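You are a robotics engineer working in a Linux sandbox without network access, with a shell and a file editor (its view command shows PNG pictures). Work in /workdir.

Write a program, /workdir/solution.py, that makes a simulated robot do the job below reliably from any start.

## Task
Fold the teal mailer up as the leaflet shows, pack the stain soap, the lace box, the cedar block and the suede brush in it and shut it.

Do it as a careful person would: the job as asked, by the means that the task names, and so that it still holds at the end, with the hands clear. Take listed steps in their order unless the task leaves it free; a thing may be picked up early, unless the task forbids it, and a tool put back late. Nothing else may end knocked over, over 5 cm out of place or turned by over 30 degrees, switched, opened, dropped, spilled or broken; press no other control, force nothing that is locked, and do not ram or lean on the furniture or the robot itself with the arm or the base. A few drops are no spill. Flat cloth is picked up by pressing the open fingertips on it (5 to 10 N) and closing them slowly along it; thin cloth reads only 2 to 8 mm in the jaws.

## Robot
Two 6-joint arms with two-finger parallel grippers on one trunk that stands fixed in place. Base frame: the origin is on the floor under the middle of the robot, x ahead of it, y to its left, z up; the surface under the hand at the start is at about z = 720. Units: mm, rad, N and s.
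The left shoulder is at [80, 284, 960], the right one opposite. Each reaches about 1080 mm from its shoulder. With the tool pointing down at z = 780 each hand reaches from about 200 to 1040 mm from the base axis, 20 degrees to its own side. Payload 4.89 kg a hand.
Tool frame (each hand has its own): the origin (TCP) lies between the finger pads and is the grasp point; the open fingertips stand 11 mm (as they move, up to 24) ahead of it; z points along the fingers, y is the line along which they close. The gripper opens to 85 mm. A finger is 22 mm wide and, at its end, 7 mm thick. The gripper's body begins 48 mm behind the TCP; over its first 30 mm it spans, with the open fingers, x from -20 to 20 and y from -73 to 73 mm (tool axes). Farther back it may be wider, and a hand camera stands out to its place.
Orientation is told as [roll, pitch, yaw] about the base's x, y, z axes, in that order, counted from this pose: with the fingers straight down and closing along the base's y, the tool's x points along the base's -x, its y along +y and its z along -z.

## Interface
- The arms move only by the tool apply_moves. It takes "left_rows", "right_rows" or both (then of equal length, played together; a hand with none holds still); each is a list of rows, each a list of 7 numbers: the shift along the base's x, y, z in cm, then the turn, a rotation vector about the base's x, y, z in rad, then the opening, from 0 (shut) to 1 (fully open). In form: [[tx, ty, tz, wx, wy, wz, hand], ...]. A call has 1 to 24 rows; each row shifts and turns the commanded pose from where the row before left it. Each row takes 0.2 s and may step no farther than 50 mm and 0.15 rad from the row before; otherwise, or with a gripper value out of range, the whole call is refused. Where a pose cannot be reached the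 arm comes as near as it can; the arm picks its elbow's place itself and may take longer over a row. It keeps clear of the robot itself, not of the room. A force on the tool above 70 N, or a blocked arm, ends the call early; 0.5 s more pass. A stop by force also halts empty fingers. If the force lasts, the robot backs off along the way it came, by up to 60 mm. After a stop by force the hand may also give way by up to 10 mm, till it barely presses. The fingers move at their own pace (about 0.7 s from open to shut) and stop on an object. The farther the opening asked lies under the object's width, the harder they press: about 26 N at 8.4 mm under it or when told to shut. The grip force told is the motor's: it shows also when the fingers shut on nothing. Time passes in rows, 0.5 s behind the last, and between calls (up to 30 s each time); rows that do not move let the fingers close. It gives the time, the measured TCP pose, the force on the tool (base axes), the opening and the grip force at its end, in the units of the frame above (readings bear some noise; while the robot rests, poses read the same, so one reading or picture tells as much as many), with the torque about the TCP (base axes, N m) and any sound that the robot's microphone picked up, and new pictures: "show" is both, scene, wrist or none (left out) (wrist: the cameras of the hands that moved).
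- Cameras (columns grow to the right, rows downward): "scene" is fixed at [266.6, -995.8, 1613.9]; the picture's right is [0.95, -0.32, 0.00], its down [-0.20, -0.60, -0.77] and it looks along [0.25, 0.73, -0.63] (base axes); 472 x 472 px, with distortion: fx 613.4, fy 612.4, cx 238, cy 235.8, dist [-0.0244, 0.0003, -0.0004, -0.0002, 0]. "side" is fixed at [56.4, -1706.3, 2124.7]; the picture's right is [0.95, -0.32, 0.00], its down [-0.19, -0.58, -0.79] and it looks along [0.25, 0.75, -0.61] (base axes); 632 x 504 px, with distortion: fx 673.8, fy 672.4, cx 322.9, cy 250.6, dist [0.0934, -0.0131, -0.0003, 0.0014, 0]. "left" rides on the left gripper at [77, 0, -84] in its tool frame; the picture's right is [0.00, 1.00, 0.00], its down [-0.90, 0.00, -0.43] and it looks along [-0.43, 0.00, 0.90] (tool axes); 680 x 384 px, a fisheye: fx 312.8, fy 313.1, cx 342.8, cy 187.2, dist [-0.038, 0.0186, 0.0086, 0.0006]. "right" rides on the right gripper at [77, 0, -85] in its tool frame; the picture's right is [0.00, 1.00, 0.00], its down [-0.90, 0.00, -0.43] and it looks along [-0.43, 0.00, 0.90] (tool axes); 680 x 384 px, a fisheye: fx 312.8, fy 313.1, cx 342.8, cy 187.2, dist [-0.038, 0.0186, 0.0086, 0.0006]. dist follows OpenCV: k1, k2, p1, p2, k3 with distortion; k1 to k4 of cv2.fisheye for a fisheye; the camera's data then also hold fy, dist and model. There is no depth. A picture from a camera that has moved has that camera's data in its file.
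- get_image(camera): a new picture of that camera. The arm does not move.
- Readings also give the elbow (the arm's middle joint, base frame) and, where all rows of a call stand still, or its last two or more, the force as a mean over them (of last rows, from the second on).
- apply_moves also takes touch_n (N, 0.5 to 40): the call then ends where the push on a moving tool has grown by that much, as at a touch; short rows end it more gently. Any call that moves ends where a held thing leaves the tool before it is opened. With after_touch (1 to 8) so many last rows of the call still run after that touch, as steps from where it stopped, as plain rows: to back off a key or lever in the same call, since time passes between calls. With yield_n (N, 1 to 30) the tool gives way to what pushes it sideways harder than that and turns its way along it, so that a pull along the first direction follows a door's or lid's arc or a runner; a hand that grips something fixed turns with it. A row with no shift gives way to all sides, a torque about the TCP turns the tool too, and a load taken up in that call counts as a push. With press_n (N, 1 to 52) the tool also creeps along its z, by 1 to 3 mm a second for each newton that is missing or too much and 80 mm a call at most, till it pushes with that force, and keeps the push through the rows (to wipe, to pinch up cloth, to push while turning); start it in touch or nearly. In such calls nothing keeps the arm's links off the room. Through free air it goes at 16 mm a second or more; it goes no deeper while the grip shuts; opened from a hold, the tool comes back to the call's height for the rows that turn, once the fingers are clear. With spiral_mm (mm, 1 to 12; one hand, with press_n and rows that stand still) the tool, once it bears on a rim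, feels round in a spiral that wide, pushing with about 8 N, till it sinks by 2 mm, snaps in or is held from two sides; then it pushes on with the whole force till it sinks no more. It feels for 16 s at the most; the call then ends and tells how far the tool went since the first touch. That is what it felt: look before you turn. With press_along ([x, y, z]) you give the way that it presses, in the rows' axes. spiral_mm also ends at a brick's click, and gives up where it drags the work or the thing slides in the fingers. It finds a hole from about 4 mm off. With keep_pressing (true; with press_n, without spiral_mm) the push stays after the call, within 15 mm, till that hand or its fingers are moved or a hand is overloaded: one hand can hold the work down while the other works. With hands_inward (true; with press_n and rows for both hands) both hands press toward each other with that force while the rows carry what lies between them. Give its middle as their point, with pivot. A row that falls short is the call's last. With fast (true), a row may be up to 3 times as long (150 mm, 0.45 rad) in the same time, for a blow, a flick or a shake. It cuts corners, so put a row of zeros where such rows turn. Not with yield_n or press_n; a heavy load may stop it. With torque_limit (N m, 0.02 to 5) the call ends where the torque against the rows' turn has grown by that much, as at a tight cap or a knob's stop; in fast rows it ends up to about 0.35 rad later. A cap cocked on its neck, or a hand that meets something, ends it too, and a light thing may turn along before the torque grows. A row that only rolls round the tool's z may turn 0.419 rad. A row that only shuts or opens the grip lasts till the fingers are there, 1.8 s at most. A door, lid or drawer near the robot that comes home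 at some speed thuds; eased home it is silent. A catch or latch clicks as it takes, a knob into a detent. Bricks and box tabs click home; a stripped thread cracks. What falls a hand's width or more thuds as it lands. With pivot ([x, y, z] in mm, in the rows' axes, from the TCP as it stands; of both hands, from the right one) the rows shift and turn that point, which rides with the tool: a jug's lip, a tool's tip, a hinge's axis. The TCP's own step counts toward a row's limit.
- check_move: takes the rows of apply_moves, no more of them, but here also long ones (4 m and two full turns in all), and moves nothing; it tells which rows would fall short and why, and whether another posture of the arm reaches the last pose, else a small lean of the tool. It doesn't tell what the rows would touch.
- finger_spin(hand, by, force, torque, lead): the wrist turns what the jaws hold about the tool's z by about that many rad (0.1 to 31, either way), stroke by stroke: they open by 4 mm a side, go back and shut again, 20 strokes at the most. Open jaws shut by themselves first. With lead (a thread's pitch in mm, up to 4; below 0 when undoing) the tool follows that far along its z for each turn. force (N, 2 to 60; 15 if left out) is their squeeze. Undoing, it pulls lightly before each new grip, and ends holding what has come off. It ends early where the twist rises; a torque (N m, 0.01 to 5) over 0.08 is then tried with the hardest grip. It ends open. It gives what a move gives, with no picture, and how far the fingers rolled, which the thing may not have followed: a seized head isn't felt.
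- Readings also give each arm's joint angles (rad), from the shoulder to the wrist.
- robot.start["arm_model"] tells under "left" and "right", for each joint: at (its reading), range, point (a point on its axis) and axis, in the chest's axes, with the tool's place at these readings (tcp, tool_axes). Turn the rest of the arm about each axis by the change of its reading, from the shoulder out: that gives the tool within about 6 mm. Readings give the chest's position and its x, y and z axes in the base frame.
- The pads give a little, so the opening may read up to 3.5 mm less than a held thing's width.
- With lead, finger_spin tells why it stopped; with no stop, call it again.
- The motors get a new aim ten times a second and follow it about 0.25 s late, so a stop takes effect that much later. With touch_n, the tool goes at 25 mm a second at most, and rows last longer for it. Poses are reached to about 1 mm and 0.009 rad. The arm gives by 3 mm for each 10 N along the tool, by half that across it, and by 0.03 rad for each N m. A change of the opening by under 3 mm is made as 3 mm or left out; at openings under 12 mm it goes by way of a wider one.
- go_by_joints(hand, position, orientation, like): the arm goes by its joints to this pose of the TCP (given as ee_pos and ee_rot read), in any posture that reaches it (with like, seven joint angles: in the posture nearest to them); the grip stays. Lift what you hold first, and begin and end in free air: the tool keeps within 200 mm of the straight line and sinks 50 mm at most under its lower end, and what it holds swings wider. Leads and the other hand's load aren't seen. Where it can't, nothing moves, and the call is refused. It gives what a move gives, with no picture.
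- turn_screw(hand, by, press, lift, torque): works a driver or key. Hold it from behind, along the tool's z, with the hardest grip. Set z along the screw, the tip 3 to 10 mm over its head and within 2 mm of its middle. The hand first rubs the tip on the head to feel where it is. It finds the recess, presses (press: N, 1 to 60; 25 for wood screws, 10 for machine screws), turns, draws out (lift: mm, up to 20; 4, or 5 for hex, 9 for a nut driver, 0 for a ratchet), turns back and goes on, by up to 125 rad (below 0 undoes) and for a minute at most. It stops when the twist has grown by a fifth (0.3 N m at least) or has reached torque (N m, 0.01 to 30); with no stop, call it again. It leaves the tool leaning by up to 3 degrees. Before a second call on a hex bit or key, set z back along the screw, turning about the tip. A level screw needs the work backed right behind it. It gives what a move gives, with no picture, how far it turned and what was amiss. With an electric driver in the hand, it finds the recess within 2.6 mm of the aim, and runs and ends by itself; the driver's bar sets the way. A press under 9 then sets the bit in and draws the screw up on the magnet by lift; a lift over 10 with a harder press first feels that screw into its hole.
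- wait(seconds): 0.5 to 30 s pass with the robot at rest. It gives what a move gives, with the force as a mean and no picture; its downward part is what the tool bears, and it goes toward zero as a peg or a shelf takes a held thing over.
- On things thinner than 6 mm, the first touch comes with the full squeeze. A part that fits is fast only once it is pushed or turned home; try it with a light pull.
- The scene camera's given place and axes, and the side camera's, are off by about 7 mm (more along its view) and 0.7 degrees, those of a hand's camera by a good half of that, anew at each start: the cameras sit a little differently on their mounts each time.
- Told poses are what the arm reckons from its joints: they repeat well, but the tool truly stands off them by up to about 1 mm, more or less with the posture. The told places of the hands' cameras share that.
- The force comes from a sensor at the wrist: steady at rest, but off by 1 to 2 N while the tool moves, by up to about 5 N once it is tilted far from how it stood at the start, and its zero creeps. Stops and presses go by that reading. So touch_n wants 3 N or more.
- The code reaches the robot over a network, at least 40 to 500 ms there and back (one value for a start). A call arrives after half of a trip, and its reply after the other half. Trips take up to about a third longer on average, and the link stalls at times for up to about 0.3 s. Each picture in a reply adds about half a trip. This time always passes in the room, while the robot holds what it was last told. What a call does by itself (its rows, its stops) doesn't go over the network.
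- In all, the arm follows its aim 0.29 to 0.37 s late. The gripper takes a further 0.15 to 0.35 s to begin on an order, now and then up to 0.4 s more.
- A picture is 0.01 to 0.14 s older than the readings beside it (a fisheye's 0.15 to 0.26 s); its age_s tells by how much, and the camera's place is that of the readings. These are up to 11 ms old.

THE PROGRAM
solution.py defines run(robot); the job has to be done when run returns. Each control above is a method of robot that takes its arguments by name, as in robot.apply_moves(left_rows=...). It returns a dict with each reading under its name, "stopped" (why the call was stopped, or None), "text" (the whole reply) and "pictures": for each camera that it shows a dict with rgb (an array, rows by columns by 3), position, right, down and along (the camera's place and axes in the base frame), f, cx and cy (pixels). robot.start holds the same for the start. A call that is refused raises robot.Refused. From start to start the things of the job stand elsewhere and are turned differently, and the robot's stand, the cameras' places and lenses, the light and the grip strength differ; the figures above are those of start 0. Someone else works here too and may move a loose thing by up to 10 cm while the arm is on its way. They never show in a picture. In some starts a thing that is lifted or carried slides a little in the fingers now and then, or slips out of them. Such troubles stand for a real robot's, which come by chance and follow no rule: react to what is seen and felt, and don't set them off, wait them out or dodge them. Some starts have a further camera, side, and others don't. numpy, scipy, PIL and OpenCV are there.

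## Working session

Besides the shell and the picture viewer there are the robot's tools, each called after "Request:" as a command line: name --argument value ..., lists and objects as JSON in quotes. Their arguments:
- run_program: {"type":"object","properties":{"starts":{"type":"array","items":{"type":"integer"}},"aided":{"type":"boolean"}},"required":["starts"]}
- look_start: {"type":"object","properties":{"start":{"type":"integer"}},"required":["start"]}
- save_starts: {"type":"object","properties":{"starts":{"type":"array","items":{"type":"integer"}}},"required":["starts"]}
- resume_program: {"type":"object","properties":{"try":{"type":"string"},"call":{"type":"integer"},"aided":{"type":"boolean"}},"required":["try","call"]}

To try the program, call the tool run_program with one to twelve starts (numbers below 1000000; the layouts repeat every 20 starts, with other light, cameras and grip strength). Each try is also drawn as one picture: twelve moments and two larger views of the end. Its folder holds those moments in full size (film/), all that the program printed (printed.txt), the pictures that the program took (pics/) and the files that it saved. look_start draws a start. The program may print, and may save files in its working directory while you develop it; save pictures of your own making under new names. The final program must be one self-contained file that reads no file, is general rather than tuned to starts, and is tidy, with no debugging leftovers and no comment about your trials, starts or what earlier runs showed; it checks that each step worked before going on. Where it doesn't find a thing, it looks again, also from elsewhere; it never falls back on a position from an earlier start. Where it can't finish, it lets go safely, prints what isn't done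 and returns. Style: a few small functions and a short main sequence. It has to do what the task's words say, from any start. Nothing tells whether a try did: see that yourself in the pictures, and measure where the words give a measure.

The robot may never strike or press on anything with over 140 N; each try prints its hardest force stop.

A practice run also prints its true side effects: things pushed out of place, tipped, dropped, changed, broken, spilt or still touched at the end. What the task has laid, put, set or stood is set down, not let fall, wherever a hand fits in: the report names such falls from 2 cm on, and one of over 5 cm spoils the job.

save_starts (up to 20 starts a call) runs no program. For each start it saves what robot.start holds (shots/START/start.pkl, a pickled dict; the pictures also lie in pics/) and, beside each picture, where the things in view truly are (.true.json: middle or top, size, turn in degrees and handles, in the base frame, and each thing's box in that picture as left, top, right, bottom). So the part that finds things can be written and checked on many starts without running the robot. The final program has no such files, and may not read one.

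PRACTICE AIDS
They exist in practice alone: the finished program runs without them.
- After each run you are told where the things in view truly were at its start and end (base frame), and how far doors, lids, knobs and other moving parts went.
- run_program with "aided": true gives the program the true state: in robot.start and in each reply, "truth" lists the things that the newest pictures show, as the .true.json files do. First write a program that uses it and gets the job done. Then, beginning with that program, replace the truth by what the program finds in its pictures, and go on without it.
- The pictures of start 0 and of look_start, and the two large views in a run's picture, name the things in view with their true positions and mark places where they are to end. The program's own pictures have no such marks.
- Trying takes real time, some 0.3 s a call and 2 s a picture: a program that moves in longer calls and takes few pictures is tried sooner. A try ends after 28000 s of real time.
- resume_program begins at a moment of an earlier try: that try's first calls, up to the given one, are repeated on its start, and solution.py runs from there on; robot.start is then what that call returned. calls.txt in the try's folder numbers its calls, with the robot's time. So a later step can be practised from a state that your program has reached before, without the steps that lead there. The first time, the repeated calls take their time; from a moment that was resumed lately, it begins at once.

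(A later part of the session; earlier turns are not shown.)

```bash
cd /workdir && ls && cat src/motion.py && cat mk && cat lg
```

```text
__pycache__
exp
lg
mk
out
pics
runs
shots
sim
solution.py
src
start0
tools
import re

import cv2
import numpy as np
from scipy.spatial.transform import Rotation

LEFT, RIGHT = -1, 1
NAME = {LEFT: "left", RIGHT: "right"}
U, V, Z = np.eye(3)
DOWN = np.diag([-1.0, 1.0, -1.0])
OPEN = 85.0


class Failed(Exception):
    """A step that cannot be finished."""


def turn(axis, degrees):
    return Rotation.from_rotvec(np.radians(degrees) * np.asarray(axis, float)).as_matrix()


def polar(first, second, degrees):
    """The unit vector that lies so many degrees from the first towards the second."""
    return first * np.cos(np.radians(degrees)) + second * np.sin(np.radians(degrees))


def finger_reach(gap):
    """How far the fingertips stand ahead of the TCP at this opening."""
    return np.sqrt(57.5 ** 2 - (gap / 2 - 5.5) ** 2) - 33


class Frame:
    """A place and heading on the table: for the mailer u runs along it, v to the lid, z up."""

    def __init__(self, origin, yaw):
        self.origin, self.yaw, self.axes = np.array(origin, float), yaw, turn(Z, yaw)

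    def world(self, point):
        return self.origin + np.asarray(point) @ self.axes.T

    def local(self, point):
        return (np.asarray(point) - self.origin) @ self.axes

    def pose(self, tip, gap=0.0, yaw=0.0, lean=0 * U, pad=0 * U):
        """A hand pose with the fingertips' middle, or the tip of the pad on side `pad`, at `tip`.

        At yaw 0 the fingers close along u. The hand's body leans towards `lean` (degrees)."""
        axes = turn(np.cross(Z, lean), 1) @ turn(Z, 90 + yaw) @ DOWN
        offset = axes @ [0, np.sign(axes[:, 1] @ pad) * gap / 2, finger_reach(gap)]
        return self.world(tip - offset), self.axes @ axes, gap


class Hands:
    """Moves both hands through lists of poses (TCP, axes, opening)."""

    def __init__(self, robot):
        self.robot, self.reply, self.clicks = robot, robot.start, 0
        self.aim = {side: self.pose(side) for side in NAME}

    def read(self, side, what):
        return np.array(self.reply[f"{NAME[side]}_{what}"], float)

    def pose(self, side):
        axes = Rotation.from_euler("xyz", self.read(side, "ee_rot")).as_matrix() @ DOWN
        return self.read(side, "ee_pos"), axes, float(np.clip(self.read(side, "finger_gap"), 0, OPEN))

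    def force(self, side):
        return self.read(side, "contact_force")

    def move(self, ways, step=45.0, **options):
        """Plays the hands' ways together. True if a touch ended them."""
        rows, legs = {side: [] for side in ways}, []
        for leg in range(max(map(len, ways.values()))):
            steps = {}
            for side, way in ways.items():
                (p0, r0, g0), (p1, r1, g1) = self.aim[side], way[min(leg, len(way) - 1)]
                steps[side] = p1 - p0, Rotation.from_matrix(r1 @ r0.T).as_rotvec(), g0, g1
                self.aim[side] = p1, r1, g1
            count = 1 + int(max(max(np.linalg.norm(d) / step, np.linalg.norm(w) / 0.145)
                                for d, w, _, _ in steps.values()))
            legs += [leg] * count
            for side, (d, w, g0, g1) in steps.items():
                rows[side] += [[*(d / count / 10).tolist(), *(w / count).tolist(), float(g / OPEN)]
                               for g in np.linspace(g0, g1, count + 1)[1:]]
        for first in range(0, len(legs), 24):
            part = {NAME[side] + "_rows": rows[side][first:first + 24] for side in ways}
            self.reply = self.robot.apply_moves(**part, **options)
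            self.clicks += self.reply["text"].count("click")
            note(self.reply)
            why = self.reply["stopped"]
            if not why and "out of reach" in self.reply["text"]:
                why = "out of reach"
            if why:
                self.aim = {side: (*self.pose(side)[:2], self.aim[side][2]) for side in NAME}
                if "as was asked" in why:
                    return True
                if "left the tool" not in why:
                    raise Failed(why)
                leg = legs[first + int(re.search(r"row (\d+)", why).group(1)) - 1]
                return self.move({side: way[min(leg, len(way) - 1):] for side, way in ways.items()}, step, **options)
        return False

    def go(self, side, *poses, **options):
        return self.move({side: poses}, **options)

    def shifted(self, side, shift, gap=None):
        position, axes, opening = self.aim[side]
        return position + shift, axes, opening if gap is None else gap

    def push(self, side, zero, *loads):
        """Moves a hand on until it pushes with each load (way, newtons). False if it meets nothing."""
        for _ in range(10):
            missing = [newtons + (self.force(side) - zero) @ way for way, newtons in loads]
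            if all(abs(lack) < 1.2 + 0.04 * newtons for lack, (_, newtons) in zip(missing, loads)):
                return True
            self.go(side, self.shifted(side, sum(way * np.clip(0.3 * lack, -3, 3) for lack, (way, _) in zip(missing, loads))))
        return False

    def wait(self, seconds):
        self.reply = self.robot.wait(seconds=seconds)
#!/bin/bash
cat src/motion.py src/job.py src/dev.py exp/$1.py > solution.py; python3 -m py_compile solution.py
#!/bin/bash
N=${1:-$(ls /workdir/runs | tail -1 | cut -c1-3)}
for D in /workdir/runs/${N}_*; do echo $D; cat $(find $D -name log.txt) | grep -v 'held thing' | sed 's/ tilt 0//; s/\[ */[/g; s/  */ /g' | cut -c1-${W:-220}; tail -1 $D/printed.txt; done
```

```bash
cd /workdir && cat src/job.py && cat src/dev.py && cat exp/f1.py
```

```text
def above(pose, height):
    return pose[0] + height * Z, pose[1], pose[2]


def chain(start, out, *links):
    """The end of a row of panels, each given as (length, fold angle), that lay flat along `out`."""
    angles = np.cumsum([angle for _, angle in links])
    return start + sum(length * polar(out, Z, angle) for (length, _), angle in zip(links, angles))


def between(*keys, count=6):
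    """Evenly spread steps from each key to the next."""
    return np.vstack([keys[0]] + [np.linspace(a, b, count + 1)[1:] for a, b in zip(keys, keys[1:])])


class Job:
    def __init__(self, robot):
        self.hands = Hands(robot)
        self.box = None

    def square(self):
        """The mailer's place with the heading that it has once it is set straight."""
        return Frame(self.box.origin, -90)

    def rest(self, side):
        """Where a hand waits, beside and above the mailer."""
        return self.square().pose(side * 230 * U - 20 * V + 170 * Z, OPEN, side * 70, side * 10 * U)

    def floor_grip(self, side, u=30, v=-3):
        """A hold on the floor that leaves the other side free."""
        return Frame(self.box.world(side * u * U + v * V), -90).pose(8 * Z, 20, side * 90, side * 27 * U)

    def pin(self, side, pose, newtons):
        """Presses the mailer on the table with the fingertips."""
        hands = self.hands
        hands.go(side, above(pose, 5))
        zero = hands.force(side)
        hands.go(side, above(pose, -0.27 * newtons), step=2.5)
        if not hands.push(side, zero, (-Z, newtons)):
            raise Failed("no hold on the mailer")

    def peel(self, side, grip, hinge, out, length, yaw, newtons=16):
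        """Butts the shut fingers against a flat panel's edge and lifts the panel by friction."""
        hands = self.hands

        def finger(reach, height, angle=0):
            tip = hinge * [1, 1, 0] + height * Z + (12 if out[1] else 8) * out + reach * polar(out, Z, angle)
            return self.box.pose(tip, 0, yaw, -2 * out)

        def place(pose):
            return (pose[0] - finger(0, 0)[0]) @ self.box.axes @ np.c_[out, Z]

        for attempt in range(4):
            hands.move({side: [finger(length + 8, 70), finger(length + 8, 4)], -side: [above(grip, 6)]})
            zero, outward = hands.force(side), self.box.axes @ out
            on_table = hands.go(side, finger(length + 8, -4), step=1, touch_n=3)
            low = place(hands.aim[side])[1] - 0.7 if on_table else (-3, 0.8)[attempt % 2]
            self.pin(-side, grip, 45)
            hands.go(side, finger(length + 8, low), finger(length - 2, low), step=2.5)
            if not hands.push(side, zero, (-outward, newtons), *[(-Z, 2.5)] * on_table):
                continue
            dbg(self, 'pushed low %.1f' % low)
            if out[1]:
                self.box = Frame(self.box.origin + (place(hands.pose(side))[0] - length) * outward, self.box.yaw)
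            (radius, low), thrust = place(hands.aim[side]), newtons - 4
            for first, last in zip((0, 2, 6, 12, 20, 30, 42), (2, 6, 12, 20, 30, 42, 54)):
                radii = radius - np.linspace(0, np.clip(0.15 * (newtons - thrust) + 0.2, -1, 1.5), 5)
                hands.go(side, *[finger(r, low, a) for r, a in zip(radii[1:], np.linspace(first, last, 5)[1:])])
                radius, thrust = radii[-1], (hands.force(side) - zero) @ polar(outward, Z, last)
                ARC.append('%d:%.0f' % (last, thrust))
                if thrust < 2:
                    break
            else:
                hands.go(side, finger(length + 3, 0, 48), finger(length + 14, 0, 30), step=15)
                dbg(self, 'peeled')
                return
        raise Failed("a panel would not come off the table")

    def crease(self, side, way, inward):
        """Pushes a wall over as far as it goes, lets the crease set and eases it back."""
        hands, zero = self.hands, self.hands.force(side)
        hands.go(side, *way)
        over = self.box.axes @ polar(inward, -Z, 47)
        for _ in range(3):
            if (zero - hands.force(side)) @ over < 6.5:
                hands.go(side, hands.shifted(side, 2 * over))
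        dbg(self, 'over')
        if (zero - hands.force(side)) @ over < 2:
            raise Failed("a wall slipped off the finger")
        hands.wait(10)
        dbg(self, 'held')

    def front_wall(self, side):
        hands, hinge = self.hands, np.array([side * 21, -61.5, 1.5])
        grip = self.floor_grip(-side, -10, 38)
        hands.move({-side: [above(grip, 120), above(grip, 6)], side: [self.box.pose(hinge - 80 * V + 120 * Z)]})
        self.peel(side, grip, hinge, -V, 57.5, 0)

        def finger(point, angle):
            return self.box.pose(point - 11 * V, 0, 0, -min(15, angle / 6) * V)

        hands.go(side, finger(hinge - 65 * V + 4 * Z, 0))
        self.crease(side, [finger(chain(hinge, -V, (54, a)) - 18 * Z, a) for a in range(25, 86, 10)]
                    + [finger(chain(hinge, -V, (44, a), (3, -90)), a) for a in range(95, 136, 10)], V)
        hands.go(side, *[finger(chain(hinge, -V, (47, a), (3, -90)), a) for a in (120, 100, 80, 60)],
                 finger(hinge - 30 * V + 90 * Z, 0))
        dbg(self, 'front done')

    def carry(self, side, *frames):
        """Takes the mailer by its front wall and slides it through the frames."""
        yaw = 90 if (self.box.yaw + 270) % 360 < 160 else -90

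        def pinch(frame, gap):
            return frame.pose(-62 * V + 28 * Z, gap, yaw)

        self.hands.go(side, above(pinch(self.box, 50), 70), pinch(self.box, 50), pinch(self.box, 0), pinch(self.box, 0))
        dbg(self, 'pinched')
        self.hands.go(side, *[pinch(frame, 0) for frame in frames], step=20)
        self.box = frames[-1]
        self.hands.go(side, pinch(self.box, 40), pinch(self.box, 40), above(pinch(self.box, 40), 70))
        dbg(self, 'carried')

    def back_wall(self):
        hands, box = self.hands, self.box
        grip, hinge = self.floor_grip(LEFT, 0), np.array([0, 61.5, 1.5])
        hands.move({LEFT: [above(grip, 90), above(grip, 6)], RIGHT: [box.pose(100 * U + 290 * V + 120 * Z)]})
        self.peel(RIGHT, grip, hinge + 177.8 * V, V, 50.7, 0)
        box = self.box

        def finger(point, lean=10):
            return box.pose(point + 11 * V, 0, 0, lean * V + 10 * U)

        grip = box.pose(-178 * U + 7 * Z, OPEN, -90, -22 * U)
        hands.move({LEFT: [hands.shifted(LEFT, 90 * Z), above(grip, 80), above(grip, 6)],
                    RIGHT: [finger(hinge + 231 * V + 4 * Z)]})
        self.pin(LEFT, grip, 35)
        dbg(self, 'behind')
        way = []
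        for wall, lid, tuck in between((0, 0, 28), (4, 4, 36), (30, 8, 32), (70, 10, 30), (112, 10, 30), count=4):
            edge = chain(hinge, V, (58.2, wall), (119.6, lid), (50.7, tuck))
            way.append(finger(edge - 20 * polar(V, Z, max(90, wall + lid + tuck)), min(25, 10 + wall / 4)))
        for k in range(4):
            hands.go(RIGHT, *way[4 * k + (k > 0):4 * k + 5])
            dbg(self, 'raised')
        hands.wait(2)

        def flat(point, lean):
            return box.pose(point + 7 * V, 0, 90, lean * V + 10 * U)

        hands.go(RIGHT, finger(hinge - 90 * V + 265 * Z, 20), flat(hinge + 215 * V + 255 * Z, 8),
                 flat(hinge + 215 * V + 100 * Z, 8), flat(hinge + 100 * V + 20 * U + 45 * Z, 50))
        dbg(self, 'let go')
        way = [flat(chain(hinge + 20 * U, V, (46, a), (4, -90)) - 5 * V + 3 * Z, 50) for a in range(34, 139, 8)]
        self.crease(RIGHT, way, -V)
        hands.go(RIGHT, *way[:2:-2], flat(hinge + 80 * V + 60 * U + 70 * Z, 45), box.pose(200 * U + 100 * V + 120 * Z, 0, 90, 20 * U))
        dbg(self, 'back done')

    def ears(self, side):
        hands, box = self.hands, self.box
        out, grip = side * U, self.floor_grip(-side)
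        hands.move({side: [hands.shifted(side, 80 * Z), box.pose(190 * out - 40 * V + 90 * Z, 0, side * 90, 40 * out)],
                    -side: [hands.shifted(-side, 90 * Z + box.axes @ -V * 15), above(grip, 90), above(grip, 6)]})
        self.pin(-side, grip, 20)
        for end in (-1, 1):
            hinge, inward = 95 * out + end * 65 * V, -end * V

            def finger(angle, radius=40):
                face = polar(out, inward, angle - 90)
                clear = 8 * abs(face @ U) + 7 * abs(face @ V) + 1
                height = 11 + 9 * np.sin(np.radians(angle))
                return box.pose(hinge + radius * polar(out, inward, angle) + clear * face + height * Z, 0, side * 90,
                                40 * out + 28 * max(0, face @ inward) * inward)

            way = [finger(a) for a in range(-15, 166, 15)]
            hands.go(side, finger(20, 85), finger(-10, 85), *way)
            dbg(self, 'ear')
            hands.wait(2)
            hands.go(side, *way[-2:5:-2], finger(55, 60))
            dbg(self, 'ear done')
        self.nudge(side)

    def nudge(self, side):
        """Sets the front and back wall upright again after the ears have pressed them outwards."""
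        def finger(u, v, z):
            return self.box.pose([side * u, v, z], 0, side * 90, side * 55 * U)

        self.hands.go(side, finger(165, 40, 60), finger(165, 130, 125), finger(118, 130, 125), finger(118, 66, 130),
                      finger(118, 66, 130), finger(118, 100, 130), finger(165, 100, 125))
        dbg(self, 'nudged')
        self.hands.go(side, finger(165, -105, 60), finger(80, -100, 42), finger(80, -70, 42),
                      finger(80, -70, 42), finger(80, -95, 42), finger(150, -95, 70))
        dbg(self, 'nudged')

    def side_wall(self, side):
        """Raises a side wall and rolls its inner half over the ears with one finger of the open hand."""
        hands, box = self.hands, self.box
        out, grip = side * U, self.floor_grip(-side)
        base = 98.3 * out + 1.5 * Z
        hands.move({side: [hands.shifted(side, 90 * Z), box.pose(220 * out - 20 * V + 110 * Z, 0, side * 45, 7 * out)],
                    -side: [hands.shifted(-side, 30 * Z), above(grip, 90), above(grip, 6)]})
        self.peel(side, grip, base + 61.7 * out, out, 58, 0, 12)

        def finger(point, gap, outward=8, forward=18):
            return box.pose(point, gap, 0, outward * out - forward * V, -out)

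        way = [finger(base + 135 * out + 5 * Z, 0, 22, 0)]
        for wall, top, gap, outward in between((0, 24, 0, 22), (3, 48, 0, 22), (45, 52, 20, 15), (90, 55, 55, 8), count=5):
            edge = chain(base, out, (58.4, wall), (6.7, top / 5), (54.6, top * 4 / 5))
            tip = edge - 19 * polar(out, Z, max(90 - outward, wall + top)) + (3 + wall / 18) * out
            way.append(finger(tip + max(0, 6 - tip[2]) * Z, gap, outward, wall / 5))
        hands.go(side, *way)
        dbg(self, 'raised')
        way = [finger(64 * out + 99 * Z, 58), finger(54 * out + 82 * Z, 62, 5)]
        for angle, outer in zip(range(0, 76, 15), (114, 110, 104, 103, 103, 103)):
            point = 93 * out + 66 * Z + (42 - angle / 12) * polar(-out, -Z, angle)
            way.append(finger(point, outer - point @ out, 0))
        hands.go(side, *way, step=4)
        dbg(self, 'roll')
        self.seat(side)

    def seat(self, side):
        """Bears on the rolled wall with the palm and squeezes it till both tabs click into the floor."""
        hands, clicks = self.hands, self.hands.clicks

        def straddle(v, z, lean, gap=14):
            return self.box.pose([side * 94.5, v, z], gap, 0, -lean * V)

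        hands.go(side, straddle(5, 30, 18), straddle(5, 30, 18), straddle(20, 33, 30), straddle(35, 34, 45), step=8)
        zero = hands.force(side)
        for first in (24, 34, 44):
            hands.go(side, straddle(35, 26, 45), straddle(35, 20 - first / 3, 45), step=3)
            hands.push(side, zero, (-Z, first))
            dbg(self, 'palm')
            hands.go(side, hands.shifted(side, 0, 0), hands.shifted(side, 0, 0))
            for _ in range(12):
                if hands.clicks < clicks + 2 and (hands.force(side) - zero)[2] < 56:
                    hands.go(side, hands.shifted(side, -2 * Z))
            dbg(self, 'seat')
            hands.go(side, hands.shifted(side, 0, 14), hands.shifted(side, 0, 14), straddle(35, 30, 45))
            if hands.clicks >= clicks + 2:
                hands.go(side, straddle(35, 30, 45, 26), straddle(0, 80, 45, 26), straddle(-40, 120, 20, 26))
                dbg(self, 'side done')
                return
        raise Failed("a side wall's tabs did not click in")


import builtins
np.set_printoptions(precision=1, suppress=True, linewidth=200)
TRUTH = {}; ARC = []
def log(*a):
    if LOCAL: builtins.print(*a)
    else:
        with open('log.txt', 'a') as f: builtins.print(*a, file=f)
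def short(k):
    k = k.replace('teal mailer ', '')
    return ''.join(w[0] for w in k.split()).upper() if k != 'lid' else 'LID'
def dbg(job, tag, cams=(), az=None):
    h = job.hands; T = {t['name']: t for t in h.reply.get('truth') or []} if LOCAL else {}
    if not LOCAL:
        for c in cams or DBG.get(tag, ()):
            T.update({t['name']: t for t in h.robot.get_image(camera=c).get('truth') or []})
    TRUTH.update(T); b = job.box; s = '%-10s t=%.0f' % (tag, h.reply['time'])
    for side in NAME:
        p, R, g = h.pose(side); s += ' |%s %s F%s g%.0f' % (NAME[side][0], b.local(p + R[:, 2] * finger_reach(g)).round().astype(int), h.force(side) @ b.axes, g)
    if 'teal mailer' in T:
        m = T['teal mailer']; s += ' |box %s %.1f tilt %.0f' % (b.local(m['centre'])[:2], m['yaw'] - b.yaw, m['tilt'])
    s += ' ' + ' '.join('%s=%.0f' % (short(k), t['now']) for k, t in sorted(T.items()) if 'now' in t and abs(t['now']) > 1)
    if 'click' in h.reply['text']: s += ' CLICK'
    log(s, *ARC); ARC.clear()
    if LOCAL:
        h.robot.tag = tag
        for v in VIEWS.get(tag, ()): h.robot.snap(tag, *v)
def see(job):
    r = job.hands.robot
    T = {t['name']: t for t in r.start.get('truth') or []} if job.box is None else {}
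    if not T or 'teal mailer' not in T:
        for c in ('scene', 'right', 'left', 'side'):
            T.update({t['name']: t for t in r.get_image(camera=c).get('truth') or []})
            if 'teal mailer' in T: break
    TRUTH.update(T)
    if 'teal mailer' in T:
        m = T['teal mailer']; job.box = Frame([*m['centre'][:2], 720], m['yaw'])
LOCAL = False; VIEWS = {}; DBG = {}
def note(r):
    if r['stopped'] and 'as was asked' not in r['stopped']: log('   STOP', r['stopped'])
    for l in r['text'].split('\n'):
        if l and 'joints allow' not in l and not re.match(r'(time|left_|right_|chest|stopped|truth|pictures?)', l): log('   NOTE t=%.0f' % r['time'], l[:200])
PLAN={518:(917,173,-88),377:(809,305,34),335:(758,250,36),408:(793,412,-5),464:(900,395,73),457:(877,260,104),348:(757,263,-108),416:(800,355,74),397:(806,299,-80),578:(958,305,-88),484:(852,321,-71),406:(804,203,119),341:(789,362,-63),641:(1050,269,16)}
def plan(j):
    lx,by,bw=PLAN[round(j.box.origin[0])]; foot=lx-96
    ymin=by-150*abs(np.cos(np.radians(bw)))-70*abs(np.sin(np.radians(bw)))
    return min(foot-345,540),min(ymin-290,-80),min(max(foot-230,470),540)
DBG={k:['scene'] for k in ('front done','raised','back done','side done')}
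def run(robot):
    j=Job(robot); see(j); h=j.hands
    x1,y1,x2=plan(j)
    j.front_wall(LEFT)
    h.go(RIGHT,h.shifted(RIGHT,90*Z),j.rest(RIGHT))
    see(j)
    j.carry(LEFT,Frame([x1,y1,720],-90))
    see(j)
    j.back_wall()
    h.go(LEFT,h.shifted(LEFT,110*Z)); see(j)
    j.carry(LEFT,Frame([x2,y1,720],-90)); see(j)
    j.ears(1); j.ears(-1); see(j)
    j.side_wall(-1); see(j); j.side_wall(1)
    h.move({LEFT:[h.shifted(LEFT,90*Z),j.rest(LEFT)],RIGHT:[j.rest(RIGHT)]})
    dbg(j,'end',('scene','left','right'))
```

View /workdir/start0/pics/000_scene.png

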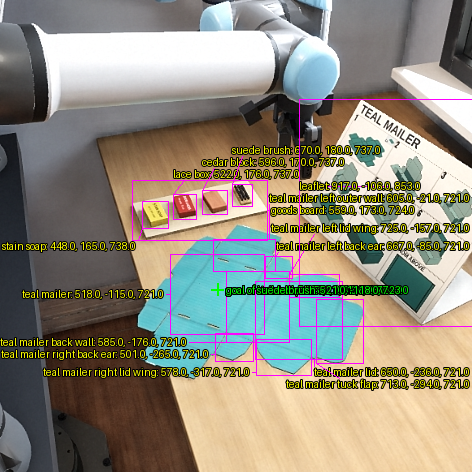

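```bash
cd /workdir && ls runs | tail -8; ls runs/030_start13 runs/030_start13/* | head -70; tail -8 runs/030_start13/calls.txt | cut -c1-200; tail -8 runs/030_start3/calls.txt | cut -c1-200; cat tools/cam.py; cat tools/layouts.py; wc -l sim/*.py
```

```text
027_start7
028_start7
029_start7
030_start0
030_start13
030_start3
030_start7
030_start8
runs/030_start13/calls.txt
runs/030_start13/film.png
runs/030_start13/log.txt
runs/030_start13/printed.txt
runs/030_start13/solution.py

runs/030_start13:
calls.txt
film
film.png
log.txt
pics
printed.txt
solution.py

runs/030_start13/film:
00_0s.png
01_22s.png
02_52s.png
03_81s.png
04_105s.png
05_111s.png
06_141s.png
07_169s.png
08_212s.png
09_291s.png
10_328s.png
11_358s.png

runs/030_start13/pics:
000_left.json
000_left.png
000_right.json
000_right.png
000_scene.json
000_scene.png
000_side.json
000_side.png
036_scene.json
036_scene.png
038_scene.json
038_scene.png
043_scene.json
043_scene.png
077_scene.json
077_scene.png
079_scene.json
079_scene.png
081_scene.json
081_scene.png
083_scene.json
083_scene.png
096_scene.json
096_scene.png
098_scene.json
098_scene.png
102_scene.json
102_scene.png
134_scene.json
134_scene.png
157_scene.json
157_scene.png
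188_scene.json
188_scene.png
189_scene.json
189_scene.png
213_scene.json
213_scene.png
228_scene.json
228_scene.png
196 348.9 s apply_moves
197 351.5 s apply_moves
198 351.8 s get_image
199 353.3 s apply_moves
200 357.0 s apply_moves
201 357.1 s get_image
202 357.3 s get_image
203 357.5 s get_image
206 392.7 s apply_moves
207 395.4 s apply_moves
208 398.2 s apply_moves
209 398.4 s get_image
210 402.4 s apply_moves
211 402.6 s get_image
212 402.9 s get_image
213 403.3 s get_image
import json,numpy as np,cv2
from PIL import Image
def load(p):
    d=json.load(open(p.replace('.png','.json')))
    d['rgb']=np.array(Image.open(p).convert('RGB'))
    for k in ('position','right','down','along','dist'): d[k]=np.array(d[k],float)
    return d
def project(c,P):
    Q=(np.asarray(P,float)-c['position'])@np.array([c['right'],c['down'],c['along']]).T
    k=c['dist']
    if c['model']=='fisheye':
        r=np.hypot(Q[...,0],Q[...,1])+1e-9; th=np.arctan2(r,Q[...,2]); t2=th*th
        td=th*(1+t2*(k[0]+t2*(k[1]+t2*(k[2]+t2*k[3]))))
        x,y=Q[...,0]*td/r,Q[...,1]*td/r
    else:
        x,y=Q[...,0]/Q[...,2],Q[...,1]/Q[...,2]; r2=x*x+y*y
        g=1+r2*(k[0]+r2*(k[1]+r2*k[4]))
        x,y=x*g+2*k[2]*x*y+k[3]*(r2+2*x*x),y*g+k[2]*(r2+2*y*y)+2*k[3]*x*y
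    return np.stack([c['f']*x+c['cx'],c['fy']*y+c['cy']],-1)
def rect(c,o,ex,ey,xs,ys):
    X,Y=np.meshgrid(xs,ys); P=np.array(o)+X[...,None]*np.array(ex)+Y[...,None]*np.array(ey)
    uv=project(c,P).astype(np.float32)
    return cv2.remap(c['rgb'],uv[...,0],uv[...,1],cv2.INTER_CUBIC)
import json,glob,pickle,numpy as np
def things(s):
    T={}
    for f in glob.glob(f'/workdir/shots/{s}/pics/*.true.json'):
        for t in json.load(open(f))['things']: T[t['name']]=t
    return T
if __name__=='__main__':
  for s in range(20):
    T=things(s); g=lambda n:('%4d %4d %4d'%(*T[n]['centre'][:2],T[n]['yaw'])) if n in T else '      -       '
    print('%2d'%s,'box',g('teal mailer'),'| leaf',g('leaflet'),'| board',g('goods board'),'|',[ (n,T[n]['centre'][:2]) for n in T if 'cloth' in n or 'rag' in n or 'duster' in n])
  print(things(0).keys()); print(things(0).get('leaflet'))
   25 sim/arm.py
  194 sim/fake.py
   13 sim/go.py
   10 sim/mk2.py
    7 sim/t1.py
    4 sim/t2.py
    4 sim/t3.py
  257 total
```

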